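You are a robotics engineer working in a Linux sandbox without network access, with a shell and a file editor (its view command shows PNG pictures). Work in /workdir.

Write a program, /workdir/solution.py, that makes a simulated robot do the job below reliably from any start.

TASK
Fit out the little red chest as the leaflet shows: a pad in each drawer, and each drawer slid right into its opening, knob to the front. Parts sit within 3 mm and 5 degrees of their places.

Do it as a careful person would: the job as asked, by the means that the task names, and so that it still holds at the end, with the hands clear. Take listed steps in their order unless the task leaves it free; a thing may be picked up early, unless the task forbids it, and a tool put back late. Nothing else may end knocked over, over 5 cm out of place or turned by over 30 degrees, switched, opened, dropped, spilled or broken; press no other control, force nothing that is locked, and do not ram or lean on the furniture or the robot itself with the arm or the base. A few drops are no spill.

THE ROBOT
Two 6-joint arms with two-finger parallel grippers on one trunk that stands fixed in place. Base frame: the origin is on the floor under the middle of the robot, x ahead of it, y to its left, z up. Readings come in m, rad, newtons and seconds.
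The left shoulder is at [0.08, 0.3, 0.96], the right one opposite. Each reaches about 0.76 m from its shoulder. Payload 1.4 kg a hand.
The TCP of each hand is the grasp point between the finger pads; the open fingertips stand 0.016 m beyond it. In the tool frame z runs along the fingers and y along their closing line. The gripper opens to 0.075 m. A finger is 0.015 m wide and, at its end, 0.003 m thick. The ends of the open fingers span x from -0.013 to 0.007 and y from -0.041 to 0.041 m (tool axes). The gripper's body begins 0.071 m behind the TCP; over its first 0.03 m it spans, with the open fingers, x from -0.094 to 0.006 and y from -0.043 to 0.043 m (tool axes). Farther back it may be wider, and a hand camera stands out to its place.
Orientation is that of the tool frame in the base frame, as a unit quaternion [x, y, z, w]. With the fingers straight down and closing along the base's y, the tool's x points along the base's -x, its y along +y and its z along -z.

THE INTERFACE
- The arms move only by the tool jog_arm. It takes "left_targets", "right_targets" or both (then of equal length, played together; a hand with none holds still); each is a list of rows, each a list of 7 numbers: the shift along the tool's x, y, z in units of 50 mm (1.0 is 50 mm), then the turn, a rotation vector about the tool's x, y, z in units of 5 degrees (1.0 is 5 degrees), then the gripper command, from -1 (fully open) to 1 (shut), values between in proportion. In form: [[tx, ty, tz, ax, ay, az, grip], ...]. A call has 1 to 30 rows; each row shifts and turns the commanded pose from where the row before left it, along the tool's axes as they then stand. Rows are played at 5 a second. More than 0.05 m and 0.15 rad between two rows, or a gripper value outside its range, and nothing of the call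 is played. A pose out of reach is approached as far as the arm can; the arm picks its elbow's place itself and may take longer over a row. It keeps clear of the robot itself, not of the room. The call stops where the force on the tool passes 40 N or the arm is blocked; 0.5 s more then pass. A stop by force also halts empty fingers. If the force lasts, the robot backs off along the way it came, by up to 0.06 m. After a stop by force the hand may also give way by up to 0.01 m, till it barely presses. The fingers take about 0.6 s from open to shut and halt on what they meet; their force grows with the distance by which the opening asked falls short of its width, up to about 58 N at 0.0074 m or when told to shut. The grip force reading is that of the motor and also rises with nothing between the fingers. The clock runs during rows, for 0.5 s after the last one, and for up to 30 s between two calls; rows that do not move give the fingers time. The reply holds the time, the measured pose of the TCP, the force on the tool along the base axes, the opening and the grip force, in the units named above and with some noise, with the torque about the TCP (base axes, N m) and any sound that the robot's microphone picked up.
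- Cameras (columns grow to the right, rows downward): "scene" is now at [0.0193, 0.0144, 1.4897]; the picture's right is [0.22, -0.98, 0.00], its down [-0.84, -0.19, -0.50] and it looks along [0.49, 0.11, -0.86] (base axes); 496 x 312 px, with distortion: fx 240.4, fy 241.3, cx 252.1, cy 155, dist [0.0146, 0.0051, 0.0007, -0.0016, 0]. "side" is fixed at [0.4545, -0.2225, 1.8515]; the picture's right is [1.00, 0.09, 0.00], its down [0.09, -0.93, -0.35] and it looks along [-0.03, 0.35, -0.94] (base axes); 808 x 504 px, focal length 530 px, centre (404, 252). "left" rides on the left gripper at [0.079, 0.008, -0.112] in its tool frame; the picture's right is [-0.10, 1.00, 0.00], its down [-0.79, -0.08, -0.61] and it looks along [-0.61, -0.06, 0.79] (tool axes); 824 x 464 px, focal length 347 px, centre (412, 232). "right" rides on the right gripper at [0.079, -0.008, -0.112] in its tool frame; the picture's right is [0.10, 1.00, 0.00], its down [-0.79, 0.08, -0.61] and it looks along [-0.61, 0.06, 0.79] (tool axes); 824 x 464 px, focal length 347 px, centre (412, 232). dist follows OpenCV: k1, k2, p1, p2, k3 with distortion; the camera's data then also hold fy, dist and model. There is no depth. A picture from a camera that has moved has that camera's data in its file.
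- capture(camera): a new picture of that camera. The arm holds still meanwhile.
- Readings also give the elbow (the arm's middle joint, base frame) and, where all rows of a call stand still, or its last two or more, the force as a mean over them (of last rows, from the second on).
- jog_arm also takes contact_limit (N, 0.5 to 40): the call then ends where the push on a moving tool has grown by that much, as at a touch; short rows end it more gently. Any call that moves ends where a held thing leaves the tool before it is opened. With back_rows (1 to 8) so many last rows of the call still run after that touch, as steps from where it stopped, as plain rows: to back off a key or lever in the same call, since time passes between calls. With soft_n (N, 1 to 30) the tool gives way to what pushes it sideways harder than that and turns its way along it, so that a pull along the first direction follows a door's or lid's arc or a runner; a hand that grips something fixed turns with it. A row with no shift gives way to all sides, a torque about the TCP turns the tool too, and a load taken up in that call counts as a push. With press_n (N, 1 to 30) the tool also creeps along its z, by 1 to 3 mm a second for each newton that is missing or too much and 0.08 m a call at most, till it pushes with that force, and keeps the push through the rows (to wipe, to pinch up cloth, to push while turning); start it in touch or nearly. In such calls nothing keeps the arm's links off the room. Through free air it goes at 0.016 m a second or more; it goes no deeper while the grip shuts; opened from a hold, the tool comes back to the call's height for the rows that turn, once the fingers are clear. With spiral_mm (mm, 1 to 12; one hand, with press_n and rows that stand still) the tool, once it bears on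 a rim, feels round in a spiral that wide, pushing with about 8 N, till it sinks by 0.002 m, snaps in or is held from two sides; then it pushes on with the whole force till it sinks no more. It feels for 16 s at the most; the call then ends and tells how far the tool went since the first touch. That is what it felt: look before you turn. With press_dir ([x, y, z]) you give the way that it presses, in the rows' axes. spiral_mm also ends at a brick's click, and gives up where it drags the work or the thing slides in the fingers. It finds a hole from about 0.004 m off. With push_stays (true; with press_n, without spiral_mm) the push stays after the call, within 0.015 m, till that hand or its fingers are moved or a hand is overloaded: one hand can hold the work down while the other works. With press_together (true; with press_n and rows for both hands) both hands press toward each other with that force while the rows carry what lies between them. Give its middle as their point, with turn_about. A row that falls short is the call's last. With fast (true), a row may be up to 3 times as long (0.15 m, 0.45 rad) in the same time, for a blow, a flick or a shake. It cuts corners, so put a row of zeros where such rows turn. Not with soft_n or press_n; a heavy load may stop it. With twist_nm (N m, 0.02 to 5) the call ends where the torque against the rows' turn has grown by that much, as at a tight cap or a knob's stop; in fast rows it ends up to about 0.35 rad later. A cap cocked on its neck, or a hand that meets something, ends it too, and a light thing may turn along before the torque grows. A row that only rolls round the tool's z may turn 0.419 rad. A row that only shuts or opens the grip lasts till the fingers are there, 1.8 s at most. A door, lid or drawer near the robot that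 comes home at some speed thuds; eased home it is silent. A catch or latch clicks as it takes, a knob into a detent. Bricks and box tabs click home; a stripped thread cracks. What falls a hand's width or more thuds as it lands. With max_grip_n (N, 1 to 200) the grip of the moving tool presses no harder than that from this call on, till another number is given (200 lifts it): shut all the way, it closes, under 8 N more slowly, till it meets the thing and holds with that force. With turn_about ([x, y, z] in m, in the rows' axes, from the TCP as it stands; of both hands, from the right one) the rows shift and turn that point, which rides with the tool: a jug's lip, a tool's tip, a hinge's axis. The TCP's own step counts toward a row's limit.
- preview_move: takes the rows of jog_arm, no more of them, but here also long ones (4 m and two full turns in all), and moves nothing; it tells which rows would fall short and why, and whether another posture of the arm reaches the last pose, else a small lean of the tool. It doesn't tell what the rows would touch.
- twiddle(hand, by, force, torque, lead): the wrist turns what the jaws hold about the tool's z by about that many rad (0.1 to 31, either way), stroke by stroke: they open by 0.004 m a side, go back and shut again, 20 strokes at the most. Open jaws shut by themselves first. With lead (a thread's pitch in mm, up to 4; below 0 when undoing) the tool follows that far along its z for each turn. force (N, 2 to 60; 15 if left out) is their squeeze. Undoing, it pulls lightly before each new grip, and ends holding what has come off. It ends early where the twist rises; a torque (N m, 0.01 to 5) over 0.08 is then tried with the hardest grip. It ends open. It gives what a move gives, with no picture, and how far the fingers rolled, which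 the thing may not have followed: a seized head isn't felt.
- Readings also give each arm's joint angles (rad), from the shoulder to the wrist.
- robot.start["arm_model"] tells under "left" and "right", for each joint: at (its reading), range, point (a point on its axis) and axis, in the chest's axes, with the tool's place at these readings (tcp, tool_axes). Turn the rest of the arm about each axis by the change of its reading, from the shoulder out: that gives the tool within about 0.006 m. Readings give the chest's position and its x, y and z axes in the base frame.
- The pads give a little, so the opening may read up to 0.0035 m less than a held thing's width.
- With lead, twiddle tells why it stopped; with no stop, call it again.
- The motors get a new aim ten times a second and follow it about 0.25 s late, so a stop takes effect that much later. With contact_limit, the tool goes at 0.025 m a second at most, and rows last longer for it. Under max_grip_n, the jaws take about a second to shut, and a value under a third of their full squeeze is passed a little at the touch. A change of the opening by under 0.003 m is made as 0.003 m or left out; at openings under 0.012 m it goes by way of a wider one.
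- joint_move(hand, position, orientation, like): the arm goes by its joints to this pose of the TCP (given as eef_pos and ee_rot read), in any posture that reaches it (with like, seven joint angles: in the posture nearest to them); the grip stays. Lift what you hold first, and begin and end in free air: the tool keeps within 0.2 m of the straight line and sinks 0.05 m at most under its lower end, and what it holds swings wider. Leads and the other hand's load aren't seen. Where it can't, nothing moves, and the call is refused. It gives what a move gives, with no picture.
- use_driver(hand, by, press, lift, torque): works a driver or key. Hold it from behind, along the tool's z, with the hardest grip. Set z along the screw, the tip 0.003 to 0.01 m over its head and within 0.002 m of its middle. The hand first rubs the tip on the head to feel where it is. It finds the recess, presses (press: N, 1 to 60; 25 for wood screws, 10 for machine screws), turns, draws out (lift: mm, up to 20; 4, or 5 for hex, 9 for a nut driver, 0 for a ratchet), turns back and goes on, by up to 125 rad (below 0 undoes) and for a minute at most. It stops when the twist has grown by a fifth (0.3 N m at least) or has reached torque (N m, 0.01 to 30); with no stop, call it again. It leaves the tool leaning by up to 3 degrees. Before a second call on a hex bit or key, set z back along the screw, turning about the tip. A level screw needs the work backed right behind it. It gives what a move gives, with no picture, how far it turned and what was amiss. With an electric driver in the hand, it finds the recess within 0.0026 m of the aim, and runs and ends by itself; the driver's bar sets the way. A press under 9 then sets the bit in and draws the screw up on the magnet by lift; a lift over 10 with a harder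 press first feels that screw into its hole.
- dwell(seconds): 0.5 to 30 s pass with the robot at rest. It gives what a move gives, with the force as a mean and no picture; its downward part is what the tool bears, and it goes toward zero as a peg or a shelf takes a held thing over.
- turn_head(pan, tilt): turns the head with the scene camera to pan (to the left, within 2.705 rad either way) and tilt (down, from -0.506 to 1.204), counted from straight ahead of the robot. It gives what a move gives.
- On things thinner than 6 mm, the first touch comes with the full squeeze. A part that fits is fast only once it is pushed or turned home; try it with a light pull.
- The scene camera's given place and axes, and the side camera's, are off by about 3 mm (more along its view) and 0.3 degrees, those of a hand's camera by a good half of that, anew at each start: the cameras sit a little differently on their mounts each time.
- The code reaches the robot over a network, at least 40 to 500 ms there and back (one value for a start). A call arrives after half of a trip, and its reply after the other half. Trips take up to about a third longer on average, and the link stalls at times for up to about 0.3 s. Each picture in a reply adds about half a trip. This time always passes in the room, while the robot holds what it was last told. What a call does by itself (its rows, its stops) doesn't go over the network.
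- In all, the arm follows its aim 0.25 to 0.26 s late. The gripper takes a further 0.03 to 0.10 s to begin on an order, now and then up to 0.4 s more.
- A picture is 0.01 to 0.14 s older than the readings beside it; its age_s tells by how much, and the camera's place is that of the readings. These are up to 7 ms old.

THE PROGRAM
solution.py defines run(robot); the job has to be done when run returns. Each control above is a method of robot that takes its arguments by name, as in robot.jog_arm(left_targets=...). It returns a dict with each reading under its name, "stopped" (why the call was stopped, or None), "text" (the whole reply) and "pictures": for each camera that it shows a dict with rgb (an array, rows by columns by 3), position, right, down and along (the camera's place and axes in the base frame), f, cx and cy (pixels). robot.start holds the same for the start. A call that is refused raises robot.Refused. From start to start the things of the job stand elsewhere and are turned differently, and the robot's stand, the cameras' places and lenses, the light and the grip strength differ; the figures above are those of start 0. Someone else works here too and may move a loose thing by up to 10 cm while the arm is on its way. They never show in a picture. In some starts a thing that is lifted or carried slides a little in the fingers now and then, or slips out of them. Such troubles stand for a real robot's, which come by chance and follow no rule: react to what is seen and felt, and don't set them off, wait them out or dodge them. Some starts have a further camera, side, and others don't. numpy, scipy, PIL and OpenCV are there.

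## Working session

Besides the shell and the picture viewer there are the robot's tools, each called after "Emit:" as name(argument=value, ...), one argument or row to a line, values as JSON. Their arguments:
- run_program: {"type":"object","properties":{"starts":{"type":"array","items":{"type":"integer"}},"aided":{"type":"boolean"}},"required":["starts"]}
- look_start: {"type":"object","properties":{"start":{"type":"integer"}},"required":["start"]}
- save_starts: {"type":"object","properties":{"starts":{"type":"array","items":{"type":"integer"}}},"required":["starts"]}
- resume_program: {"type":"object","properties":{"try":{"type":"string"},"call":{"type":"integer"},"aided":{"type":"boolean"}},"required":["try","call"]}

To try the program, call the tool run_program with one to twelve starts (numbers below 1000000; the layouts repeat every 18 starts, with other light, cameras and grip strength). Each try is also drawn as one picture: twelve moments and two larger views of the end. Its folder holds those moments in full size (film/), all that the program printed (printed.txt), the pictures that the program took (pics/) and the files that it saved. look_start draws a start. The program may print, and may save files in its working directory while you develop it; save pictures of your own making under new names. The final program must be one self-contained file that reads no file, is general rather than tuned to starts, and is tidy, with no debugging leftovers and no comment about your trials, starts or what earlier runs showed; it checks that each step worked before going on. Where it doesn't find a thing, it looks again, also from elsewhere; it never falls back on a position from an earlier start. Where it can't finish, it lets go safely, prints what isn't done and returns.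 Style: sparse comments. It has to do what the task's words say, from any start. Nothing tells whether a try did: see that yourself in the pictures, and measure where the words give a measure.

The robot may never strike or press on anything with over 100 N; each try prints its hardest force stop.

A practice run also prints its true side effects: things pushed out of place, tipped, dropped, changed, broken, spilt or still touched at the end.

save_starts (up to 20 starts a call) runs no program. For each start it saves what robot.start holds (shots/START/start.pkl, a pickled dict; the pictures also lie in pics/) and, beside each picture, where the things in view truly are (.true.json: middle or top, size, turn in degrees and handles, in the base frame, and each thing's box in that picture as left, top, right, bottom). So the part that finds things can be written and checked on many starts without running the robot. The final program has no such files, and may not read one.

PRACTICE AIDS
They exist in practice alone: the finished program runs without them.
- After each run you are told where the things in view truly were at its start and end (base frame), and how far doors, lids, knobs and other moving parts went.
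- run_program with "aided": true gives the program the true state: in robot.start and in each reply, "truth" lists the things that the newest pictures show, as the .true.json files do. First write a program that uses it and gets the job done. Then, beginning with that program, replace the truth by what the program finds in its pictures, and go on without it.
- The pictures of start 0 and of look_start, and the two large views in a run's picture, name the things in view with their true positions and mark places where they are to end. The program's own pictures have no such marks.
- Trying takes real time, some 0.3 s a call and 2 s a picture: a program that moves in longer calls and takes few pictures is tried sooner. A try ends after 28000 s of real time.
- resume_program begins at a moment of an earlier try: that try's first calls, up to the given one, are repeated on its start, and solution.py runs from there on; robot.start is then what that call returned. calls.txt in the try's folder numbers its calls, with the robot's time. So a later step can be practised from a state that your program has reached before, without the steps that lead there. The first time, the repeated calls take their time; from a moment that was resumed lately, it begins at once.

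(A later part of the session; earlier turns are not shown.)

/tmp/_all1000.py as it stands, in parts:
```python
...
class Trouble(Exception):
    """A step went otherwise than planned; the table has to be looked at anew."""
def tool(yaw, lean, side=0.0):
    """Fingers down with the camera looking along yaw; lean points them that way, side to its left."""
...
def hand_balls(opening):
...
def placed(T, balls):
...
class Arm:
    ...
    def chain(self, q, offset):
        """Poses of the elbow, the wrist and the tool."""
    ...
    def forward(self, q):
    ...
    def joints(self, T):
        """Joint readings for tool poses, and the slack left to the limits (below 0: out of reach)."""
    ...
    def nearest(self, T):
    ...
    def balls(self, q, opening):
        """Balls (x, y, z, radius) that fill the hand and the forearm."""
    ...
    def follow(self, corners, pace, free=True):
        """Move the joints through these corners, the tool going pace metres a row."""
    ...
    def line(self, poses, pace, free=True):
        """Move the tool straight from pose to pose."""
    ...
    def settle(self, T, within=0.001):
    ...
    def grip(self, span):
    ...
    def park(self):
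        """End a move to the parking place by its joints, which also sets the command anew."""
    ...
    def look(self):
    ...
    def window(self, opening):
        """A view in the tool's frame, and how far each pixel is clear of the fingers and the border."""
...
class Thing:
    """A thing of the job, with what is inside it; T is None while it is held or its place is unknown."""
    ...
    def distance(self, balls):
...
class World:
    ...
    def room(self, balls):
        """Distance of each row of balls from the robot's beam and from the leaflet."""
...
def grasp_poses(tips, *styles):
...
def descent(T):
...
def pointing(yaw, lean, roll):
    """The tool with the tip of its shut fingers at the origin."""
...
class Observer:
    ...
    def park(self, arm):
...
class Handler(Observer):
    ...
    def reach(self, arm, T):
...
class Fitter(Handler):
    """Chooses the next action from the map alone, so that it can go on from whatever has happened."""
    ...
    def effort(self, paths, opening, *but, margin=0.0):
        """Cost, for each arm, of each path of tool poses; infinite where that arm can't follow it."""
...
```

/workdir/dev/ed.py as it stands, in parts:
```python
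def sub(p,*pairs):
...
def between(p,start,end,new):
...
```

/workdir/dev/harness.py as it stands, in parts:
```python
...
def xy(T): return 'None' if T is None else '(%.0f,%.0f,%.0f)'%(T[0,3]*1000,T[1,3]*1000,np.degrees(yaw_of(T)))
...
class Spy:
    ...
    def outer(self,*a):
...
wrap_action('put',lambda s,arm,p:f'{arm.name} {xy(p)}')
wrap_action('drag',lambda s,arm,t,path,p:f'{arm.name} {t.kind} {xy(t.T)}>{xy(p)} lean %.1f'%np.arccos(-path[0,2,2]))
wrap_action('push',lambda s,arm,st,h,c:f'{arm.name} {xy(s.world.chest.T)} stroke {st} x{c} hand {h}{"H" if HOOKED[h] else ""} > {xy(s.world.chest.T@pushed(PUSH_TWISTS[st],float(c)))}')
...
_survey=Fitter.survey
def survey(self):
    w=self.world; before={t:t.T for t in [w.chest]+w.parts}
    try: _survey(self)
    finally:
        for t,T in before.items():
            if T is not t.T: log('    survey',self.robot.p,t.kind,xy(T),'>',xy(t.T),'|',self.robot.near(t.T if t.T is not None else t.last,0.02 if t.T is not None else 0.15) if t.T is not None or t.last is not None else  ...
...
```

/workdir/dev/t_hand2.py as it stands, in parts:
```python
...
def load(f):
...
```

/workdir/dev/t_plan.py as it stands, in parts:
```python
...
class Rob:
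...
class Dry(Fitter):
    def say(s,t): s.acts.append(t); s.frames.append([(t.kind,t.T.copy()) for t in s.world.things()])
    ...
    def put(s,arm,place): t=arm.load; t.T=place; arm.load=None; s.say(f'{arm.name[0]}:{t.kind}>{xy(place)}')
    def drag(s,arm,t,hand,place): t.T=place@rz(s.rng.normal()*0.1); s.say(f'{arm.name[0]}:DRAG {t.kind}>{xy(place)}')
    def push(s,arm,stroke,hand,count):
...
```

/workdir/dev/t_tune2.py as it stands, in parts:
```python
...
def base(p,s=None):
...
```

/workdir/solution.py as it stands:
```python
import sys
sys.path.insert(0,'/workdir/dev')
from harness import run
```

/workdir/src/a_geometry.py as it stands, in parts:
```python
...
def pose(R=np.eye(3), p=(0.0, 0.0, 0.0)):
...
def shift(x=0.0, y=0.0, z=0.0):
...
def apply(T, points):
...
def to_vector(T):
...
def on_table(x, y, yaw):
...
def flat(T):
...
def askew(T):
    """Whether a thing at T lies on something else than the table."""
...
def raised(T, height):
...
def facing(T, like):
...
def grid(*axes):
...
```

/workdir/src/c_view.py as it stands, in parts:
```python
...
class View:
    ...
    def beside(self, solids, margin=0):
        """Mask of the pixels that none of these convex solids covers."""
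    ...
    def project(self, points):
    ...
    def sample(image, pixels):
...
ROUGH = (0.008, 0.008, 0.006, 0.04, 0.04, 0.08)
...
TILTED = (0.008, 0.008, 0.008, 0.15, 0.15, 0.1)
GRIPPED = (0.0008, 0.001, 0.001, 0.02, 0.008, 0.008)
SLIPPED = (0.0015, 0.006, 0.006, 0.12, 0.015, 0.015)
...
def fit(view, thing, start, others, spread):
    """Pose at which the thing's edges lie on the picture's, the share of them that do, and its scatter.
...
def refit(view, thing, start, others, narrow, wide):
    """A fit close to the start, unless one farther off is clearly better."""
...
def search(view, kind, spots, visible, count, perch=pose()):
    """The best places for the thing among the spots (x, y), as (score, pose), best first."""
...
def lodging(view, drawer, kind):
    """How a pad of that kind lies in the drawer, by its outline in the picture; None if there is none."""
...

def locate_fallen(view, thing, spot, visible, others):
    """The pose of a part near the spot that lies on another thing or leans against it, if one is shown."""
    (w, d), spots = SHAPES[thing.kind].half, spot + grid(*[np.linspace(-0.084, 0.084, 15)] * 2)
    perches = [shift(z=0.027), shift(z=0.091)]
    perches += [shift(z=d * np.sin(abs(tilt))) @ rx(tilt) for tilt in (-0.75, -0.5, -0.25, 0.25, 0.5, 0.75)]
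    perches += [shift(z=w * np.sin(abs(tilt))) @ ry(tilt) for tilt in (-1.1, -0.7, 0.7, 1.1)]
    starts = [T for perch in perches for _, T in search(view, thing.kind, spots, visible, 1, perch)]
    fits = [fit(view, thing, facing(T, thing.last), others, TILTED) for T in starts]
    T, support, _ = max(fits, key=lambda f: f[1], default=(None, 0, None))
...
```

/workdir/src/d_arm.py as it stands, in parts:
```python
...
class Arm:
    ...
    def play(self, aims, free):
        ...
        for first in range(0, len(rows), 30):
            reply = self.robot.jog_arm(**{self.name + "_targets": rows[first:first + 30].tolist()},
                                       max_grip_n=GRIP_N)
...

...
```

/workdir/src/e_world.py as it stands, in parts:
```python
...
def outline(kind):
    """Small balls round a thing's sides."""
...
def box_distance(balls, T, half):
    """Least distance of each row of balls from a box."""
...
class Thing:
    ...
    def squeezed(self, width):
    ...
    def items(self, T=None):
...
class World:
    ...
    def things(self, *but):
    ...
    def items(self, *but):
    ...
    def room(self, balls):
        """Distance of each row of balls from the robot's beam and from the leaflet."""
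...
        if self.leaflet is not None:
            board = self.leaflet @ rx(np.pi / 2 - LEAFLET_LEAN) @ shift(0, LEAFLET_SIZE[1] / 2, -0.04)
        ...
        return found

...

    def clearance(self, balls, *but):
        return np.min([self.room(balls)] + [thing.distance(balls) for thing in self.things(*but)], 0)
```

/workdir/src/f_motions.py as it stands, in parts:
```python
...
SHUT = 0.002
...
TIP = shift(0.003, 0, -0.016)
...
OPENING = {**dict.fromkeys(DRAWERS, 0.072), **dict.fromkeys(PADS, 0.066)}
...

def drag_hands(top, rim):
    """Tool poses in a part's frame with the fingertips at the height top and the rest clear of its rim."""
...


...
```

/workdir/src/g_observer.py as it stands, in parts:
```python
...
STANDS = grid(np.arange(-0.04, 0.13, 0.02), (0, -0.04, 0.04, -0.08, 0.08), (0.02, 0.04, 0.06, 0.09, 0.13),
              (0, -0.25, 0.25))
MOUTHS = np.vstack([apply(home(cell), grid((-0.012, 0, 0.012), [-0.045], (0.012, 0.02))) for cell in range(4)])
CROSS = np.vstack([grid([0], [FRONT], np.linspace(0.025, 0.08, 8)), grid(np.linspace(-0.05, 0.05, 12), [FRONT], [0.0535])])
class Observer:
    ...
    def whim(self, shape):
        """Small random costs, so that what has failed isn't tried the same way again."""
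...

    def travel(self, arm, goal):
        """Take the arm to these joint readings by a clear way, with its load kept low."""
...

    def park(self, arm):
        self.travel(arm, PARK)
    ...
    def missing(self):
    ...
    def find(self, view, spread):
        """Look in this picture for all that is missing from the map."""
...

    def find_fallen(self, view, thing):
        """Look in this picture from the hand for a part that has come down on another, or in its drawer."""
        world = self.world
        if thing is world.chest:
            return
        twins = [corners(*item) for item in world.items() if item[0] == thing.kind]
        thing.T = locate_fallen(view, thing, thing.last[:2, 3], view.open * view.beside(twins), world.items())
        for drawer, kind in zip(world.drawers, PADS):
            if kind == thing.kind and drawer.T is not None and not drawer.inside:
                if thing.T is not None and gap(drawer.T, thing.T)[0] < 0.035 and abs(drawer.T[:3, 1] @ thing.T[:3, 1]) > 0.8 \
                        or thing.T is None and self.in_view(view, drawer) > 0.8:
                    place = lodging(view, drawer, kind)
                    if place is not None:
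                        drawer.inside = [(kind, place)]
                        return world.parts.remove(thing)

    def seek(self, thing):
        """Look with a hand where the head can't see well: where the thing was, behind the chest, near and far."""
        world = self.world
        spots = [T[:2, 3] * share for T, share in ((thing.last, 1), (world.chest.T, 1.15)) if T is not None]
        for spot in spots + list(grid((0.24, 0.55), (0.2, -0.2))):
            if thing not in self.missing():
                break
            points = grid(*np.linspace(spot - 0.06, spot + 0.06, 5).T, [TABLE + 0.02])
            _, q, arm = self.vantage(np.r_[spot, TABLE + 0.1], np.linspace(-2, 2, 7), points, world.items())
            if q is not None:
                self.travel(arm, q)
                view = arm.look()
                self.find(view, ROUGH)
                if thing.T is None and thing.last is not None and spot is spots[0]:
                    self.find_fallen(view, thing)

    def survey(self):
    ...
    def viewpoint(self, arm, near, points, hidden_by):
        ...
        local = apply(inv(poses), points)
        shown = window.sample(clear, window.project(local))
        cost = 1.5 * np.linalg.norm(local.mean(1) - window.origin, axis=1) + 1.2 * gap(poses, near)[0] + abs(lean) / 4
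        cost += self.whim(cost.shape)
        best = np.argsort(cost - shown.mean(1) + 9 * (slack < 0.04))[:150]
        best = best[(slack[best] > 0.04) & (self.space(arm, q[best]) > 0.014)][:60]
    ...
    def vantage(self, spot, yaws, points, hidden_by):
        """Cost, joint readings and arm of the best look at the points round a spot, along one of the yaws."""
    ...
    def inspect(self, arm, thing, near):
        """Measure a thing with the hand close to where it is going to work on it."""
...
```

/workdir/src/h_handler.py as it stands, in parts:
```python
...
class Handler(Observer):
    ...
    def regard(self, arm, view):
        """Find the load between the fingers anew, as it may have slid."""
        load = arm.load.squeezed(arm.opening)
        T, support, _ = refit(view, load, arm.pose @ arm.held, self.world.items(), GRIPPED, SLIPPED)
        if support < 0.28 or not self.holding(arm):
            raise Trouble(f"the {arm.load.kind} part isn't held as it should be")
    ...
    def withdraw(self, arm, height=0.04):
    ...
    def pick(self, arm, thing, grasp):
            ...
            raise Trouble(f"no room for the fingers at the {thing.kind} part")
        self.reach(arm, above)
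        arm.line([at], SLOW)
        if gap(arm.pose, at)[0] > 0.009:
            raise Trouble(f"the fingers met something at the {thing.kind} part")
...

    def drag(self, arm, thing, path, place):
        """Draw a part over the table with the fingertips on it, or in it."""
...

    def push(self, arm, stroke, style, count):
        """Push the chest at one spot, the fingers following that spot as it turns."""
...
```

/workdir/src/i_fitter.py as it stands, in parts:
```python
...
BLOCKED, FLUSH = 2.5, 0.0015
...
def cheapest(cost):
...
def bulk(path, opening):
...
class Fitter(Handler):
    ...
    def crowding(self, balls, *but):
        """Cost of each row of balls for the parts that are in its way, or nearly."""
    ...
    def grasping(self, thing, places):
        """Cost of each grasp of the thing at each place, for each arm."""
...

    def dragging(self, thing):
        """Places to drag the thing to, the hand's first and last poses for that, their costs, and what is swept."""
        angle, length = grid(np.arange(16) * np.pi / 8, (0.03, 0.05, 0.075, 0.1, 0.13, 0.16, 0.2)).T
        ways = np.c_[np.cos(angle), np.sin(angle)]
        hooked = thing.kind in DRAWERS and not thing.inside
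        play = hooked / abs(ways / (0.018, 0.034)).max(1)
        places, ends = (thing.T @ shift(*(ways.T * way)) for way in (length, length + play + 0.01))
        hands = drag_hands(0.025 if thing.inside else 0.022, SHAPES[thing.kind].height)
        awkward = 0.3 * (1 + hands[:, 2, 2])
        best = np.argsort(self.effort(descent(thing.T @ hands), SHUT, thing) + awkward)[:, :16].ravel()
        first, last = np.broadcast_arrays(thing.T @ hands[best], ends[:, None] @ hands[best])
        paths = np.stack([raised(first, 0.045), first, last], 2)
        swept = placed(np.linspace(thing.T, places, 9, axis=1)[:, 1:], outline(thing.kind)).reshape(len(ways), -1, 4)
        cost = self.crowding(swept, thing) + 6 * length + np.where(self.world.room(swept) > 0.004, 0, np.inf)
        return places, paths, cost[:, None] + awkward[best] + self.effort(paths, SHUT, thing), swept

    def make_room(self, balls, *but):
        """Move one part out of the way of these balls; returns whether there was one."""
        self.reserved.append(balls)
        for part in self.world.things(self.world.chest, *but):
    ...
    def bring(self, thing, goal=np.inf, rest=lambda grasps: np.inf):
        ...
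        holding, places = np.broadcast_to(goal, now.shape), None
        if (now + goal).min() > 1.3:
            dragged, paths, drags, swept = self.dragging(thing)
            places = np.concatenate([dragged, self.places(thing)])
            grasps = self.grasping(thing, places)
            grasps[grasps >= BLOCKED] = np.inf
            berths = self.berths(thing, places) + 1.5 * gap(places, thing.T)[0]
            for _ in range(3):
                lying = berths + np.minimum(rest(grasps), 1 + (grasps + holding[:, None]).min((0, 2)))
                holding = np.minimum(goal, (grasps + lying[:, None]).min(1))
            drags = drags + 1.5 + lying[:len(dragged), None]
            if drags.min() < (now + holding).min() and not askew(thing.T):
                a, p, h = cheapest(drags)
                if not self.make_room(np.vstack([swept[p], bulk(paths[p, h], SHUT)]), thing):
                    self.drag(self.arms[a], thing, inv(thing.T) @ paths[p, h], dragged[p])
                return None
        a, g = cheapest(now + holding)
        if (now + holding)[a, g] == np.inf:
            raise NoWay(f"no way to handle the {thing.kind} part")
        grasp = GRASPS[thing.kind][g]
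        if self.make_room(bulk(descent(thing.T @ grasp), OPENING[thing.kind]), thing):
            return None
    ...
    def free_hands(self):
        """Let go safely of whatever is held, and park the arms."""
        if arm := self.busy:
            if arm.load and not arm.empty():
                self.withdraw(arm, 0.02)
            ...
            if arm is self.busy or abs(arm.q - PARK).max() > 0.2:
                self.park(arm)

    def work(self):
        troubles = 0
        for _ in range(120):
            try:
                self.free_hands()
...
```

View /workdir/dev/a.png

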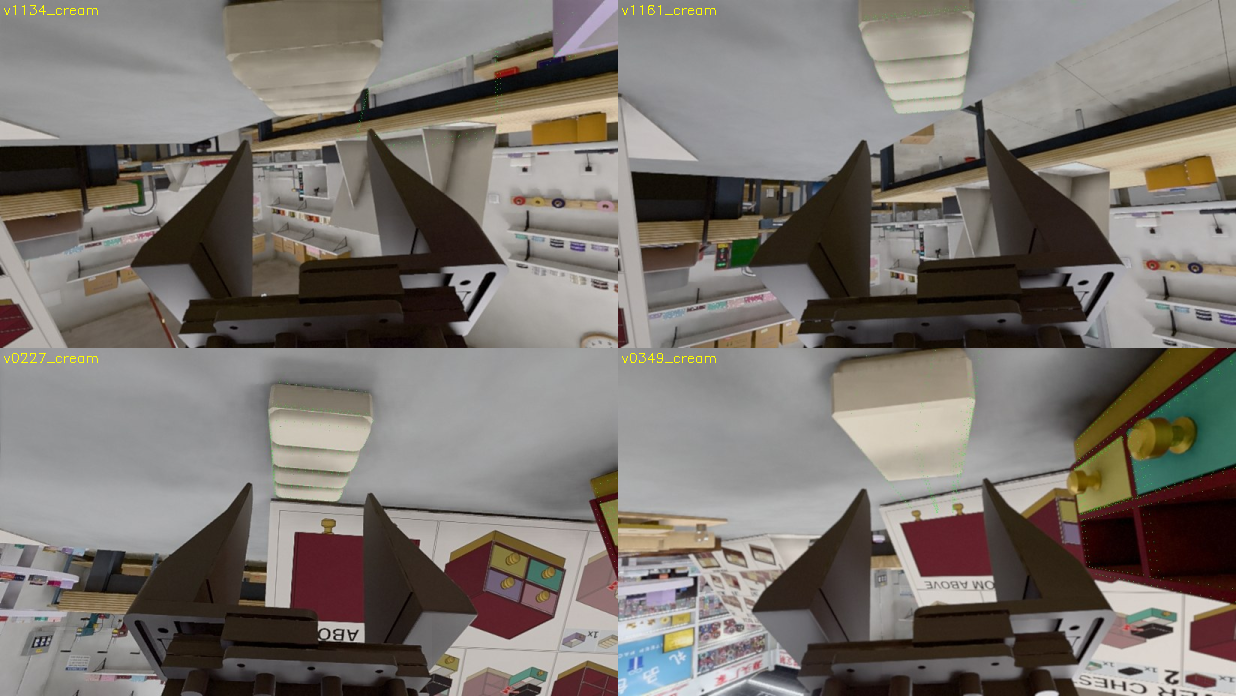

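```bash
cd /workdir/dev; grep SHORT ../runs/022_start3/log.txt | head -1; grep -A12 "slide left cell 1\|slide right cell 1" ../runs/022_start11/log.txt | head -24 | cut -c1-120; python - <<'E'
from lib import *
import t_plan
f=t_plan.Dry(t_plan.Rob(10)); arm=f.arms[0]
pad=on_table(.481,.040,np.radians(100)); ch=Thing('chest'); ch.T=on_table(.506,-.088,np.radians(61))
G=pad@GRASPS['black'][12]; print(np.round(G,3)); b=placed(G,hand_balls(0.066)); print('chest dist',ch.distance(b))
for n,T in (('cream',on_table(.483,.153,np.radians(-96))),('purple',on_table(.303,.068,np.radians(-56))@shift(y=.0075))):
    t=Thing(n); t.T=T; print(n,t.distance(b))
E
python sheet2.py 2 0.75 - ../runs/022_start10/v0071_black.jpg ../runs/022_start10/v0093_black.jpg
```

```text
  SHORT 1062 ["right hand out of reach, approached as far as the arm can: row 12 (row 12: the arm would meet the robot's body; short by 0.014 m and 0.07 rad)"]
 199 slide right cell 1 side 1 (521,47,-4)
    measure 207 chest [0.72 0.72 0.72 0.72] (521,47,-4) > (523,43,-4) | chest(520,47,-4 z45) drawer(489,46,-3 z35) brooc
      fit 207 yellow 0.67 moved -0.1 0.5 -0.1 / 0.2 0.1 -0.2
      fit 207 yellow 0.67 moved -0.0 0.5 -0.0 / 0.2 0.1 -0.1
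      in-hand error [-0.7  1.1  0.5] tilt est 21 true 22
      fit 215 chest 0.83 moved -2.8 0.2 -2.4 / -0.1 0.2 -0.3
      fit 215 chest 0.83 moved 0.1 -0.4 -0.4 / -0.6 0.0 -0.2
      fit 215 yellow 0.29 moved -0.8 -0.7 -1.2 / -3.1 -0.1 -0.0
      fit 215 yellow 0.73 moved 0.2 -1.1 -3.9 / -4.6 -0.0 0.8
      in-hand error [-0.1  2.9  0.8] tilt est 1 true 1
      fit 218 chest 0.82 moved 2.1 -1.2 1.3 / -0.7 -0.3 0.2
      fit 218 chest 0.82 moved 0.3 -0.6 -0.5 / -0.7 0.0 -0.4
      fit 218 yellow 0.77 moved -0.0 0.2 0.0 / 0.1 -0.0 0.0
--
 247 slide right cell 1 side 0 (520,47,-3)
    measure 252 chest [0.71 0.71 0.6  0.71] (520,47,-3) > (526,46,-3) | chest(521,49,-3 z45) drawer(490,48,-2 z35) brooc
      fit 252 yellow 0.53 moved -0.7 1.3 1.9 / 2.8 -0.2 0.2
      fit 252 yellow 0.55 moved -0.4 0.6 -0.0 / 0.2 -0.2 0.8
      in-hand error [-0.4 -1.   2.7] tilt est 23 true 21
      fit 258 chest 0.84 moved -5.2 0.4 0.7 / -0.3 0.1 -1.3
      fit 258 chest 0.84 moved -0.2 0.2 -0.1 / -0.1 -0.0 0.2
      fit 258 yellow 0.75 moved 0.6 0.0 -1.6 / -1.9 -0.0 -0.1
      fit 258 yellow 0.75 moved 0.1 0.5 -0.1 / -0.0 -0.0 -0.1
      in-hand error [1.2 3.1 0.5] tilt est 5 true 5
[[-0.84 -0.17  0.52  0.46]
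 [-0.15  0.98  0.09  0.04]
 [-0.52  0.   -0.85  0.77]
 [ 0.    0.    0.    1.  ]]
chest dist 0.017543102
cream 0.04
purple 0.04
```

View /workdir/dev/a.png

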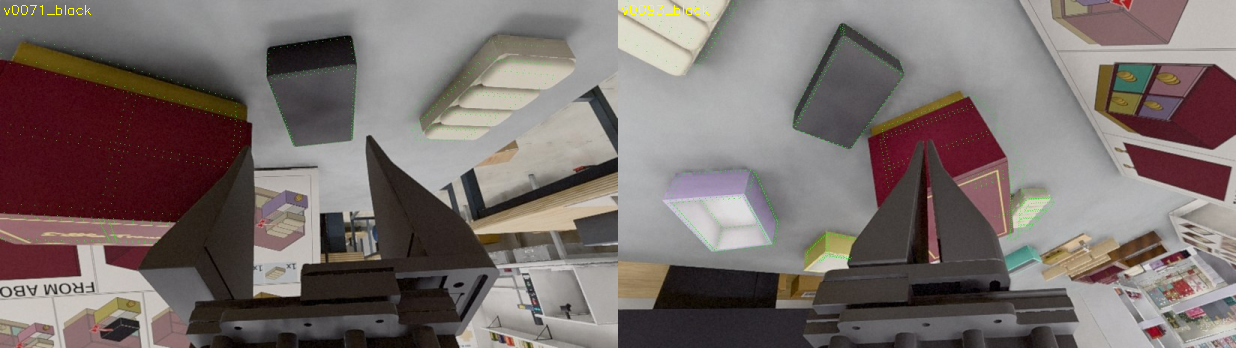

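```bash
cd /workdir; cat > dev/x_self.py <<'E'
from harness import *
def run(robot):
    spy=Spy(robot); f=Fitter(spy); w=f.world; rng=np.random.default_rng(1); out=[]
    for arm in f.arms: f.park(arm)
    for arm in f.arms:
        S0=pose(p=(0.36,0.3*arm.side,0.97))@tool(0,0.2); f.reach(arm,S0); n=0
        while n<300:
            T=pose(p=(rng.uniform(0.08,0.33),arm.side*rng.uniform(0.05,0.55),rng.uniform(0.82,1.02)))@tool(rng.uniform(-3.14,3.14),rng.uniform(-0.3,0.9))
            q,sl=arm.joints(T)
            if sl<0.02 or q[2]<2.0: continue
            b=arm.balls(q,0.075); r=float(w.room(b))
            if r<0.005: continue
            Q=np.vstack([arm.aim,q]); P=arm.chain(Q,np.zeros(9))[2]
            rows=np.c_[to_vector(inv(P[:-1])@P[1:])/np.repeat((0.05,np.radians(5)),3),-np.ones(len(P)-1)]
            try: text=robot.preview_move(**{arm.name+'_targets':rows.tolist()})['text']
            except spy.Refused as e: text='REF '+str(e)
            out.append((arm.name,T,q,r,text)); n+=1
        f.park(arm)
    pickle.dump(out,open('self.pkl','wb'))
E
sed -i 's/from harness import run/from x_self import run/' solution.py; grep -A26 "slide right cell 1" runs/022_start11/log.txt | sed -n 13,24p | cut -c1-120
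```

```text
      fit 218 yellow 0.77 moved -0.0 0.2 0.0 / 0.1 -0.0 0.0
      fit 218 yellow 0.77 moved -0.0 0.2 -0.0 / 0.0 0.0 0.0
      in-hand error [-1.4  2.2  0.1] tilt est 8 true 7
      fit 220 chest 0.85 moved -2.6 4.8 -1.2 / -0.1 0.1 0.2
      fit 220 chest 0.84 moved -0.3 0.4 0.1 / 0.1 -0.0 0.4
      fit 220 yellow 0.79 moved -0.1 -1.6 -3.0 / -4.3 0.0 0.3
      fit 220 yellow 0.79 moved -0.0 -0.5 0.0 / -0.1 -0.0 0.1
      in-hand error [ 0.9  2.9 -0.6] tilt est 2 true 3
    miss [  5.  -12.7  -7.5]
   !! slide the yellow drawer missed its opening
 223 set_down 
 225 put right (559,-80,-77)
```

Emit:
run_program(
  starts=[13],
  aided=true,
)

```text
start 13: the program ran to its end; ended at 54 s after 610 calls; force stops 0; side effects: none; picture: runs/023_start13/film.png
truly, at the start (base frame, m): drawer chest case middle [0.547, 0.065, 0.785], turned -98.0 degrees; card drawer middle [0.442, -0.248, 0.755], turned -92.0 degrees; brooch pad middle [0.529, 0.199, 0.751], turned 84.0 degrees; card drawer middle [0.37, 0.176, 0.755], turned -90.0 degrees; brooch pad middle [0.578, -0.286, 0.751], turned -64.0 degrees; card drawer middle [0.375, -0.101, 0.755], turned -142.0 degrees; ring pad middle [0.55, 0.339, 0.751], turned -70.0 degrees; card drawer middle [0.403, 0.303, 0.755], turned 48.0 degrees; ring pad middle [0.503, -0.094, 0.751], turned -104.0 degrees; movement cover middle [0.485, -0.45, 0.756], turned 0.0 degrees; parts rest middle [0.51, -0.45, 0.747], turned 0.0 degrees
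truly, at the end (base frame, m): drawer chest case middle [0.547, 0.065, 0.785], turned -98.0 degrees; card drawer middle [0.442, -0.248, 0.755], turned -92.0 degrees; brooch pad middle [0.529, 0.199, 0.751], turned 84.0 degrees; card drawer middle [0.37, 0.176, 0.755], turned -90.0 degrees; brooch pad middle [0.578, -0.286, 0.751], turned -64.0 degrees; card drawer middle [0.375, -0.101, 0.755], turned -142.0 degrees; ring pad middle [0.55, 0.339, 0.751], turned -70.0 degrees; card drawer middle [0.403, 0.303, 0.755], turned 48.0 degrees; ring pad middle [0.503, -0.094, 0.751], turned -104.0 degrees; movement cover middle [0.485, -0.45, 0.756], turned 0.0 degrees; long divider middle [0.505, -0.54, 0.761], turned 0.0 degrees; short divider middle [0.505, -0.585, 0.761], turned 0.0 degrees; parts rest middle [0.51, -0.45, 0.747], turned 0.0 degrees; divider rack middle [0.505, -0.585, 0.748], turned -90.0 degrees; short divider middle [0.505, -0.63, 0.761], turned 0.0 degrees
```

```bash
cd /workdir; sed -i 's/from x_self import run/from harness import run/' solution.py; cd dev; python - <<'E'
from lib import *
import t_plan,re,collections
d=pickle.load(open('../runs/023_start13/self.pkl','rb'))
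print(collections.Counter(re.sub(r'[-\d.]+','#',x[4])[5:95] for x in d).most_common(5))
f=t_plan.Dry(t_plan.Rob(13)); A={a.name:a for a in f.arms}
rows=[]
for n,T,q,r,t in d:
    a=A[n]; b=placed(a.forward(q),hand_balls(0.075)); el=a.chain(q,a.offset)[0][:3,3]
    dx=np.hypot(*(b[:,:2]-a.base[:2]).T); col=np.hypot(dx,np.maximum(b[:,2]-1.0,0))-b[:,3]
    s0=a.base+0.02*np.r_[(el-a.base)[:2]/np.linalg.norm((el-a.base)[:2]+1e-9),0]
    seg=np.linspace(a.base,el,12); ua=(np.linalg.norm(b[:,None,:3]-seg,axis=2)-b[:,None,3]).min()
    rows.append(('body' in t,'short' in t,col.min(),ua,r,q[2],q[3]))
R=np.array(rows,float)
for name,k in (('col',2),('upper',3),('room',4)):
    e=np.percentile(R[:,k],[0,2,5,10,20,30,50,100]); print(name,[('%.3f'%e[i+1],int(R[(R[:,k]>=e[i])&(R[:,k]<=e[i+1]),0].sum()),int(((R[:,k]>=e[i])&(R[:,k]<=e[i+1])).sum())) for i in range(7)])
bad=R[R[:,0]>0]; print(np.round(bad[np.argsort(-bad[:,2])][:12,2:],3))
E
```

```text
[(' row is in reach', 557), ("hand would fall short: row # (row #: the arm would meet the robot's body; short by # m and", 21), (" hand would fall short: row # (row #: the arm would meet the robot's body; short by # m an", 12), (' hand would fall short: row # (row #: joint # at its end (# is at the shoulder); short by ', 6), ('hand would fall short: row # (row #: joint # at its end (# is at the shoulder); short by #', 4)]
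col [('0.022', 12, 12), ('0.045', 10, 18), ('0.060', 8, 30), ('0.087', 0, 60), ('0.105', 0, 60), ('0.135', 0, 120), ('0.256', 3, 300)]
upper [('0.034', 12, 12), ('0.053', 12, 18), ('0.068', 4, 30), ('0.090', 2, 60), ('0.110', 0, 60), ('0.138', 0, 120), ('0.243', 3, 300)]
room [('0.007', 2, 12), ('0.010', 5, 18), ('0.015', 3, 30), ('0.023', 8, 60), ('0.033', 5, 60), ('0.040', 10, 420), ('0.040', 8, 363)]
[[0.17 0.19 0.04 2.38 0.69]
 [0.16 0.16 0.03 2.09 1.23]
 [0.14 0.16 0.01 2.52 0.72]
 [0.06 0.07 0.04 2.44 0.8 ]
 [0.06 0.07 0.02 2.45 1.36]
 [0.05 0.07 0.02 2.47 1.32]
 [0.05 0.06 0.01 2.5  1.36]
 [0.05 0.05 0.01 2.73 0.71]
 [0.05 0.05 0.03 2.56 0.58]
 [0.05 0.06 0.02 2.41 1.41]
 [0.04 0.05 0.03 2.41 1.41]
 [0.04 0.05 0.04 2.46 1.28]]
```

```bash
cd /workdir/dev; python - <<'E'
from lib import *
import t_plan
f=t_plan.Dry(t_plan.Rob(13)); arm=f.arms[0]
def cover(H,opening,name):
    out=[]
    for mis in np.radians([0,20,40,60,75,90]):
        ds=np.arange(0.5,0.82,0.005); P=on_table(0.06+ds*np.cos(-0.3),0.3+ds*np.sin(-0.3),-0.3+np.pi/2+mis+0*ds)
        c=f.effort(descent(P[:,None]@H),opening)[0].min(1); out.append(ds[c<np.inf].max() if (c<np.inf).any() else 0)
    print(name,np.round(out,3))
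cover(GRASPS['black'],0.066,'grasps')
cover(grasp_poses(0.0125,(0.8,0.02)),0.066,'old g5')
for st in ((0.9,0.035),(0.9,0.045),(1.0,0.04),(0.75,0.04)):
    for tips in (0.008,0.012): cover(grasp_poses(tips,st)[[0,2]],0.066,f'tug {st} {tips}')
G=grasp_poses(0.01,(0.9,0.04),(0.7,0.04))[[0,1,3,4]]
print(apply(G[0],FINGER[[0,1,4]])*1000)
T=np.concatenate([G@TIP.__class__.__call__(np.ndarray,(0,)) if 0 else G@shift(z=.016)@rx(a)@shift(z=-.016) for a in (0,0.2,-0.2)])
cover(raised(T,0.005),0.066,'tug tilted')
H=raised(pointing(*grid(np.arange(12)*np.pi/6,(0.6,0.9,1.15),np.arange(8)*np.pi/4).T),0.009)
cover(np.concatenate([shift(s*0.035,e*0.03)@H for s in (1,-1) for e in (1,-1)]),SHUT,'tip beside end')
E
```

```text
grasps [0.66 0.65 0.62 0.58 0.55 0.52]
old g5 [0.69 0.69 0.65 0.59 0.55 0.51]
tug (0.9, 0.035) 0.008 [0.73 0.71 0.68 0.6  0.54 0.  ]
tug (0.9, 0.035) 0.012 [0.73 0.71 0.68 0.6  0.54 0.  ]
tug (0.9, 0.045) 0.008 [0.74 0.72 0.68 0.61 0.54 0.  ]
tug (0.9, 0.045) 0.012 [0.74 0.72 0.68 0.61 0.54 0.  ]
tug (1.0, 0.04) 0.008 [0 0 0 0 0 0]
tug (1.0, 0.04) 0.012 [0 0 0 0 0 0]
tug (0.75, 0.04) 0.008 [0.7  0.69 0.66 0.59 0.54 0.  ]
tug (0.75, 0.04) 0.012 [0.7  0.69 0.66 0.59 0.54 0.  ]
[[  0.   -39.03  10.  ]
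 [  0.   -31.57  19.4 ]
 [  0.   -34.62  39.69]]
tug tilted [0.73 0.73 0.71 0.66 0.6  0.55]
tip beside end [0.78 0.8  0.8  0.79 0.8  0.79]
```

```bash
cd /workdir/dev; python - <<'E'
from ed import *
sub('src/e_world.py',
 ('''        """Distance of each row of balls from the robot's beam and from the leaflet."""
        found = box_distance(balls, shift(0.05, 0, 0.85), np.array([0.127, 0.43, 0.058]))
''','''        """Distance of each row of balls from the robot's beam and shoulders, and from the leaflet."""
        x, y, z, r = np.moveaxis(balls, -1, 0)
        shoulder = np.sqrt((x - 0.06) ** 2 + (abs(y) - 0.3) ** 2 + (z - z.clip(0.88, 1.0)) ** 2) - r - 0.063
        found = np.minimum(box_distance(balls, shift(0.05, 0, 0.85), np.array([0.127, 0.43, 0.058])), shoulder.min(-1))
'''),
 ('''    def clearance(self,''','''    def overhang(self, kind, places):
        """Whether a part carried at these places is over another thing (1), close to that or not (0)."""
        w, d = SHAPES[kind].half
        balls = placed(places, grid((-w, w), (-d, 0, d), [0.0], [0.0]))
        balls[..., 2] = TABLE + 0.01
        return np.clip(1 - np.min([thing.distance(balls) for thing in self.things()], 0, initial=1) / 0.02, 0, 1)

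    def clearance(self,'''))
between('src/g_observer.py','    def travel(self','    def park(self','''    def routes(self, arm, goal):
        """Rows of joint readings that lead to the goal: up, across with some sway, and down."""
        ends = arm.forward(np.array([arm.q, goal]))
        chord = (ends[1] - ends[0])[:3, 3] + 0.02 * np.cross(UP, ends[0, :3, 3] - arm.base)
        aside = np.cross(UP, chord) / np.linalg.norm(chord[:2])
        sways, routes = pose(p=SWAYS[..., None] * aside), []
        if arm.load:
            places = sways @ arm.forward(np.linspace(arm.q, goal, 9)) @ arm.held
            places = np.concatenate([np.linspace(places[:, i], places[:, i + 1], 3, axis=1) for i in range(8)], 1)
            toll = 3 + 10 * self.world.overhang(arm.load.kind, places[:, 1:])
            cost = (gap(places[:, :-1], places[:, 1:])[0] * toll).sum(1)
            sways = sways[np.union1d(np.argsort(cost)[:8], np.arange(7))]
        for height in TABLE + np.array([0.0, 0.06, 0.08, 0.11, 0.14, 0.19, 0.26, 0.34]):
            first, last = arm.nearest(raised(ends, np.maximum(height - ends[:, 2, 3], 0)))
            poses = arm.forward(np.linspace(first, last, 9))
            poses[:, 2, 3] = np.linspace(poses[0, 2, 3], poses[-1, 2, 3], 9)
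            routes += [[arm.q, first, *arm.nearest(sway @ poses)[1:-1], last, goal]
                       for sway in (sways if arm.load else sways[:7])]
        return np.array(routes)

    def travel(self, arm, goal):
        """Take the arm to these joint readings by a clear way, with its load kept low and over the bare table."""
        if self.busy not in (None, arm):
            self.park(self.busy)
        self.busy = arm
        routes = self.routes(arm, goal)
        q = np.concatenate([np.linspace(routes[:, i], routes[:, i + 1], 5, axis=1) for i in range(10)], 1)
        space, poses = np.array([self.space(arm, row) for row in q]), arm.forward(q)
        way, angle = gap(poses[:, :-1], poses[:, 1:])
        wanted = np.minimum(*[space[0, i] + 0.15 * gap(poses, poses[0, i])[0] for i in (0, -1)]).clip(0, 0.028)
        toll = 1 + (np.maximum(wanted - space, 0) / 0.003) ** 2
        if arm.load:
            toll += 20 * (poses[..., 2, 3] - TABLE) + 10 * self.world.overhang(arm.load.kind, poses @ arm.held)
        cost = ((way + 0.05 * angle) * toll[:, 1:]).sum(1)
        cost[space.min(1) < min(0.006, space[0, 0] - 0.002, space[0, -1] - 0.002)] = np.inf
        if cost.min() == np.inf:
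            raise Trouble(f"no clear way for the {arm.name} arm")
        for corners in np.split(routes[cost.argmin(), 1:], (1, -1)):
            if abs(corners[-1] - arm.q).max() > 0.02:
                arm.follow(corners, STEADY if arm.load else FAST)

''')
sub('src/g_observer.py',
 ("""              (0, -0.25, 0.25))
""","""              (0, -0.25, 0.25, -0.5))
SWAYS = np.vstack([grid((0, 0.04, -0.04, 0.08, -0.08, 0.14, -0.14), [0], [0]),
                   grid(np.linspace(-0.21, 0.21, 15), np.linspace(-0.09, 0.09, 7), np.linspace(-0.06, 0.06, 5))])
SWAYS = SWAYS @ np.sin(np.outer((1, 2, 3), np.linspace(0, np.pi, 9)))
"""),
 ("""        shown = window.sample(clear, window.project(local))
        cost = 1.5 * np.linalg.norm(local.mean(1) - window.origin, axis=1) + 1.2 * gap(poses, near)[0] + abs(lean) / 4
        cost += self.whim(cost.shape)
""","""        shown = 1.5 * window.sample(clear, window.project(local))
        sight = (poses @ arm.mount)[:, :3, 3] - points.mean(0)
        distance = np.linalg.norm(sight, axis=1)
        cost = 1.5 * distance + 0.6 * np.maximum(0.55 - sight[:, 2] / distance, 0)
        cost += 1.2 * gap(poses, near)[0] + abs(lean) / 4 + self.whim(cost.shape)
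        if arm.load:
            cost += 0.12 * self.world.overhang(arm.load.kind, poses @ arm.held) + up
"""))
between('src/g_observer.py','    def find_fallen(self','    def survey(self','''    def find_fallen(self, view, thing):
        """Look in this picture from the hand for a part that may have come down on another, or in its drawer."""
        world = self.world
        twins = [corners(*item) for item in world.items() if item[0] == thing.kind]
        thing.T = locate_fallen(view, thing, view.open * view.beside(twins), world.items())
        for drawer, kind in zip(world.drawers, PADS):
            if kind == thing.kind and drawer.T is not None and not drawer.inside:
                middle = apply(inv(drawer.T) @ (thing.last if thing.T is None else thing.T), (0, 0, 0.011))[0]
                if np.all(abs(middle) < ((0.06, 0.08, 1) if thing.T is None else (0.02, 0.03, 0.037))):
                    if (place := lodging(view, drawer, kind)) is not None:
                        drawer.inside = [(kind, place)]
                        return world.parts.remove(thing)

    def seek(self, thing):
        """Look with a hand where the head can't see well: where the thing was, behind the chest, near and far."""
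        world = self.world
        spots = [T[:2, 3] * share for T, share in ((thing.last, 1), (world.chest.T, 1.15)) if T is not None]
        for spot in spots + list(grid((0.24, 0.55), (0.2, -0.2))):
            if thing not in self.missing():
                break
            points = grid(*np.linspace(spot - 0.06, spot + 0.06, 5).T, [TABLE + 0.02])
            _, q, arm = self.vantage(np.r_[spot, TABLE + 0.1], np.linspace(-2, 2, 7), points, world.items())
            if q is not None:
                self.travel(arm, q)
                view = arm.look()
                if thing in world.parts and thing.last is not None and spot is spots[0]:
                    self.find_fallen(view, thing)
                self.find(view, ROUGH)

''')
sub('src/g_observer.py',("            self.find_fallen(view, thing)\n            raise","            if thing in self.world.parts:\n                self.find_fallen(view, thing)\n            raise"))
between('src/c_view.py','def locate_fallen(',None,'''def locate_fallen(view, thing, visible, others):
    """The pose of a part round its last place, where it may lie on another thing or lean against it."""
    (w, d), spots = SHAPES[thing.kind].half, thing.last[:2, 3] + grid(*[np.linspace(-0.096, 0.096, 17)] * 2)
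    perches = [shift(z=height) for height in (0, 0.027, 0.091)]
    perches += [shift(z=d * np.sin(abs(tilt))) @ rx(tilt) for tilt in (-0.75, -0.5, -0.25, 0.25, 0.5, 0.75)]
    perches += [shift(z=w * np.sin(abs(tilt))) @ ry(tilt) for tilt in (-1.1, -0.7, 0.7, 1.1)]
    starts = [T for perch in perches for _, T in search(view, thing.kind, spots, visible, 1, perch)]
    fits = [fit(view, thing, facing(T, thing.last), others, TILTED if askew(T) else ROUGH) for T in starts]
    T, support, _ = max(fits, key=lambda f: f[1] - 0.06 * askew(f[0]), default=(None, 0, None))
    return T if support > 0.45 else None
''')
# gestures
between('src/f_motions.py','def drag_hands(',None,'''def drawer_hands(floor):
    """Tool poses in a drawer's frame with the fingertips on its floor and the rest clear of its walls."""
    styles = grid(np.arange(12) * np.pi / 6, (0.1, 0.35, 0.6, 0.9), np.arange(8) * np.pi / 4)
    hands = raised(pointing(*styles.T), floor + 0.003)
    balls = placed(hands, hand_balls(SHUT))
    height = balls[..., 2] - balls[..., 3]
    within = np.where(height[..., None] < 0.035, balls[..., :2], 0)
    low, high = within.min(1), within.max(1)
    good = (high - low < (0.036, 0.064)).all(1) & (height.min(1) > floor)
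    return (shift(*((low + high) / -2).T) @ hands)[good]


def push_hands(height, top):
    """Tool poses that touch the plane x = 0, up to the height top, with the fingertips alone."""
    styles = grid((0, 0.6, -0.6, 1.15, -1.15), (0.3, 0.55, 0.85) + (1.15,) * (top < 0.03), np.arange(8) * np.pi / 4)
    hands = raised(pointing(*styles.T), height)
    x, _, z, r = np.moveaxis(placed(hands, hand_balls(SHUT)), -1, 0)
    low, high = (np.where(part, x + r, -1).max(1)
                 for part in (z < height + 0.014, (z > height + 0.034) & (z - r < top + 0.012)))
    return (shift(-low) @ hands)[(high < low - 0.005) & ((z - r).min(1) > 0.6 * height)]


def hook_hands():
    """Tool poses that reach over the chest and touch the top edge of the plane x = 0 from beyond it."""
    turns = pointing(*grid(np.pi + np.array((0, 0.4, -0.4, 0.8, -0.8)), (0.55, 0.68), [0]).T)
    return shift(-0.021 * turns[:, 0, 2] / turns[:, 2, 2] - 0.005 * abs(turns[:, 0, 1]), 0, 0.07) @ turns


def strokes(kind):
    """Spots to push at, in the middle and at both ends of each face, and how the thing then moves (vx, vy, turn)."""
    half, frames, twists = SHAPES[kind].half, [], []
    for face, end in itertools.product(range(4), (0, 1, -1)):
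        yaw, (depth, width) = face * np.pi / 2, np.roll(half, face)
        aside = end * (width - 0.011)
        turn = -aside / np.sum((0.75 * half + 0.006) ** 2)
        frames.append(rz(yaw) @ shift(-depth, aside))
        twists.append(np.r_[rz(yaw)[:2, 0], turn] / np.hypot(1 / PUSH_STEP[0], turn / PUSH_STEP[1]))
    return np.array(frames), np.array(twists)


def pushed(twist, share):
    vx, vy, turn = np.moveaxis(twist * np.asarray(share)[..., None], -1, 0)
    return rz(turn / 2) @ shift(vx * np.sinc(turn / 2 / np.pi), vy * np.sinc(turn / 2 / np.pi)) @ rz(turn / 2)


PUSH_HANDS = np.concatenate([push_hands(0.026, 0.091), hook_hands()])
HOOKED = PUSH_HANDS[:, 2, 3] > 0.06
PUSH_FRAMES, PUSH_TWISTS = strokes("chest")
PUSH_COSTS = np.where(HOOKED, np.tile((0.2, np.inf, np.inf), 4)[:, None],
                      np.repeat((0, np.inf, 0, 0), 3)[:, None])


@functools.lru_cache(maxsize=None)
def gestures(kind, filled):
    """Ways to move a part over the table, in its frame: tool poses, opening, the hand's shifts, the part's moves.

    A drawer is drawn along by its floor; a pad is pinched at one end, or nudged.
    """
    angle, length = grid(np.arange(16) * np.pi / 8, (0.03, 0.05, 0.075, 0.1, 0.13, 0.16, 0.2)).T
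    ways = np.c_[np.cos(angle), np.sin(angle), 0 * angle]
    draws = np.linspace(0, ways.T * (length + 0.006), 3).transpose(2, 0, 1), pose(p=ways * length[:, None])
    if kind in DRAWERS:
        return [(drawer_hands(0.025 if filled else 0.003), SHUT, *draws)]
    found = [(grasp_poses(0.009, *grid((0.9, 0.7, 0.4, 0, -0.5), [0.032])), OPENING[kind], *draws)]
    for frame, twist in zip(*strokes(kind)):
        moves = pushed(twist, np.outer((0.7, 1.4), (0, 0.5, 1)))
        shifts = (moves @ frame @ shift(np.array((-0.012, 0.004, 0.004))) - frame)[..., :3, 3]
        found.append((frame @ push_hands(0.009, 0.022), SHUT, shifts, moves[:, -1]))
    return found

''')
sub('src/f_motions.py',("PUSH_HEIGHT, PUSH_STEP, FOOT_RADIUS = 0.026, (0.04, 0.6), 0.068","PUSH_STEP = 0.04, 0.6"))
between('src/h_handler.py','    def drag(self','    def push(self','''    def drag(self, arm, thing, hand, opening, shifts, place):
        """Move a part over the table with the fingertips."""
        arm.grip(opening)
        self.inspect(arm, thing, thing.T @ hand)
        stroke = pose(p=shifts @ flat(thing.T)[:3, :3].T) @ thing.T @ hand
        self.reach(arm, raised(stroke[0], 0.045))
        arm.settle(raised(stroke[0], 0.04), 0.003)
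        arm.line([raised(stroke[0], 0.01)], SLOW)
        arm.snags.append(stroke[0])
        stroke = raised(stroke, -0.008 * (thing.kind in DRAWERS))
        try:
            arm.line(stroke[:1], CREEP, False)
            arm.grip(0.0 if opening > SHUT else SHUT)
            thing.T = place
            arm.line(stroke[1:], 2 * CREEP, False)
        finally:
            arm.grip(opening)
        arm.line([raised(arm.pose, 0.015)], CREEP, False)
        self.withdraw(arm)

''')
sub('src/h_handler.py',("        self.reach(arm, above)\n        arm.line([at], SLOW)","        self.reach(arm, above)\n        arm.settle(above, 0.003)\n        arm.line([at], SLOW)"),
 ("""        load = arm.load.squeezed(arm.opening)
        T, support, _ = refit(view, load, arm.pose @ arm.held, self.world.items(), GRIPPED, SLIPPED)
""","""        load, others = arm.load.squeezed(arm.opening), self.world.items()
        T, support, _ = refit(view, load, arm.pose @ arm.held, others, GRIPPED, SLIPPED)
        for swing in (0.2, -0.2, 0.4, -0.4) * int(support < 0.55):
            swung = fit(view, load, arm.pose @ ry(swing) @ arm.held, others, SLIPPED)
            if swung[1] > max(support + 0.07, 0.4):
                T, support, _ = swung
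"""))
between('src/i_fitter.py','    def dragging(self','    def make_room(self','''    def dragging(self, thing):
        """Rows of drags: the place it leads to, what it sweeps, hand poses, opening, shifts, and cost by arm and pose."""
        rows = []
        for hands, opening, shifts, moves in gestures(thing.kind, bool(thing.inside)):
            steps = np.concatenate([shifts[:, :1] + 0.045 * UP, shifts], 1)
            awkward = 0.3 * (1 + hands[:, 2, 2]) + 0.4 * bool(rows)
            first = self.effort(thing.T @ pose(p=steps[0, :2]) @ hands[:, None], opening, thing) + awkward
            best = np.argsort(first)[:, :12].ravel()
            paths = thing.T @ pose(p=steps)[:, None] @ hands[best, None]
            costs = (self.effort(paths, opening, thing) + awkward[best]).transpose(1, 0, 2)
            for place, way, cost in zip(thing.T @ moves, shifts, costs):
                if cost.min() < np.inf:
                    swept = placed(np.linspace(thing.T, place, 9)[1:], outline(thing.kind)).reshape(-1, 4)
                    cost += self.crowding(swept, thing) + 6 * gap(place, thing.T)[0]
                    if self.world.room(swept) > 0.004:
                        rows.append((place, swept, hands[best], opening, way, cost))
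        return rows

''')
between('src/i_fitter.py','        if (now + goal).min() > 1.3:','        a, g = cheapest(now + holding)','''        if (now + goal).min() > 1.3:
            drags = [] if askew(thing.T) else self.dragging(thing)
            places = np.array([drag[0] for drag in drags] + list(self.places(thing)))
            grasps = self.grasping(thing, places)
            grasps[grasps >= BLOCKED] = np.inf
            berths = self.berths(thing, places) + 1.5 * gap(places, thing.T)[0]
            for _ in range(3):
                lying = berths + np.minimum(rest(grasps), 1 + (grasps + holding[:, None]).min((0, 2)))
                holding = np.minimum(goal, (grasps + lying[:, None]).min(1))
            costs = np.array([drag[-1].min() for drag in drags]) + 1.5
            onward = lying[:len(drags)]
            if drags and min(onward.min(), (now + holding).min()) == np.inf:
                onward = berths[:len(drags)] + self.remoteness(thing, places[:len(drags)])
            if drags and (costs + onward).min() < (now + holding).min():
                place, swept, hands, opening, shifts, cost = drags[np.argmin(costs + onward)]
                a, h = cheapest(cost)
                if not self.make_room(np.vstack([swept, bulk(thing.T @ pose(p=shifts) @ hands[h], opening)]), thing):
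                    self.drag(self.arms[a], thing, hands[h], opening, shifts, place)
                return None
''')
sub('src/i_fitter.py',('''    def make_room(self''','''    def remoteness(self, thing, places):
        """Cost of places from which the thing has to be dragged further."""
        hands, opening, *_ = gestures(thing.kind, bool(thing.inside))[0]
        cost = self.effort(descent(places[:, None] @ hands), opening, thing).min((0, 2))
        return cost + 20 * np.hypot(places[:, 0, 3] - 0.4, np.maximum(abs(places[:, 1, 3]) - 0.3, 0))

    def make_room(self'''),
 ("""        if arm := self.busy:
            if arm.load and""","""        arm, load = self.busy, self.busy and self.busy.load
        if arm:
            if load and"""),
 ("""                self.park(arm)

    def work""","""                self.park(arm)
        if load in self.missing():
            self.seek(load)
            self.free_hands()

    def work"""))
sub('dev/harness.py',("lambda s,arm,t,path,p:f'{arm.name} {t.kind} {xy(t.T)}>{xy(p)} lean %.1f'%np.arccos(-path[0,2,2])","lambda s,arm,t,h,o,sh,p:f'{arm.name} {t.kind} {xy(t.T)}>{xy(p)} {\"pinch\" if o>SHUT else \"\"} lean %.1f'%np.arccos(-h[2,2])"))
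sub('dev/t_plan.py',("def drag(s,arm,t,hand,place): t.T=place@rz(s.rng.normal()*0.1); s.say(f'{arm.name[0]}:DRAG","def drag(s,arm,t,hand,o,sh,place): t.T=place@rz(s.rng.normal()*0.1); s.say(f'{arm.name[0]}:{\"TUG\" if o>SHUT else \"DRAG\"}"))
E
python - <<'E'
from lib import *
print(len(PUSH_HANDS),[(len(g[0]),g[2].shape) for g in gestures('teal',False)+gestures('teal',True)+gestures('black',False)[:3]]); print(PUSH_TWISTS[:6]*(1000,1000,57)); print(strokes('black')[1][:6]*(1000,1000,57))
E
bash plans.sh 0; grep -o "^[0-9]* OK [0-9]*s\|[lr]:\(TUG\|DRAG\) [a-z]*>([-0-9,]*)" /tmp/plans.txt | tr '\n' ' '
```

```text
45 [(182, (112, 3, 3)), (252, (112, 3, 3)), (12, (112, 3, 3)), (100, (2, 3, 3)), (100, (2, 3, 3))]
[[ 40.     0.    -0.  ]
 [ 35.43   0.   -15.88]
 [ 35.43   0.    15.88]
 [  0.    40.    -0.  ]
 [  0.    31.78 -20.77]
 [  0.    31.78  20.77]]
[[ 40.     0.    -0.  ]
 [ 27.85   0.   -24.55]
 [ 27.85   0.    24.55]
 [  0.    40.    -0.  ]
 [  0.    36.39 -14.2 ]
 [  0.    36.39  14.2 ]]
15
4 FAIL 2s 3 !no way to get a pad into the teal drawer !no way to get a pad into the teal drawer !no way to get a pad into the teal drawer
5 FAIL 11s 20 r:fill l:DRAG purple>(62,23,-152) l:DRAG black>(63,-8,-73) l:PUSH10x1>(46,5,45) l:yellow>(40,-12,-156) l:PUSH7x1>(43,3,31) r:yellow>(41,-22,49) r:cream>(53,-20,-78) r:teal>(30,-28,-159) r:slide r:fill l:PUSH7x1>(40,2,15) r:yellow>(38,-31,-8) r:slide r:fill r:pink>(48,-26,5) r:slide !no way to get a pad into the purple drawer !no way to get a pad into the purple drawer !no way to get a pad into the purple drawer
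12 FAIL 3s 3 !no way to get a pad into the teal drawer !no way to get a pad into the teal drawer !no way to get a pad into the teal drawer
0:23 1:16 2:11 3:19 4:3 5:20 6:15 7:16 8:13 9:13 10:16 11:12 12:3 13:10 14:11 15:13 16:13 17:16 0 OK 8s l:DRAG black>(67,-5,-31) l:DRAG purple>(31,37,-84) r:TUG black>(59,-4,-30) l:DRAG cream>(63,5,-67) r:DRAG cream>(64,9,-108) r:DRAG pink>(51,-5,-42) 1 OK 7s 2 OK 3s 3 OK 6s l:TUG cream>(68,13,90) l:DRAG cream>(68,11,84) l:DRAG purple>(62,23,-152) l:DRAG black>(63,-8,-73) 6 OK 5s 7 OK 7s 8 OK 5s 9 OK 3s l:TUG cream>(58,3,-99) 10 OK 6s l:DRAG yellow>(26,-8,-6) 11 OK 4s 13 OK 2s 14 OK 2s 15 OK 3s 16 OK 6s 17 OK 8s r:DRAG black>(53,-15,-90) r:TUG cream>(55,-6,-91) r:DRAG black>(58,-15,-104) 
```

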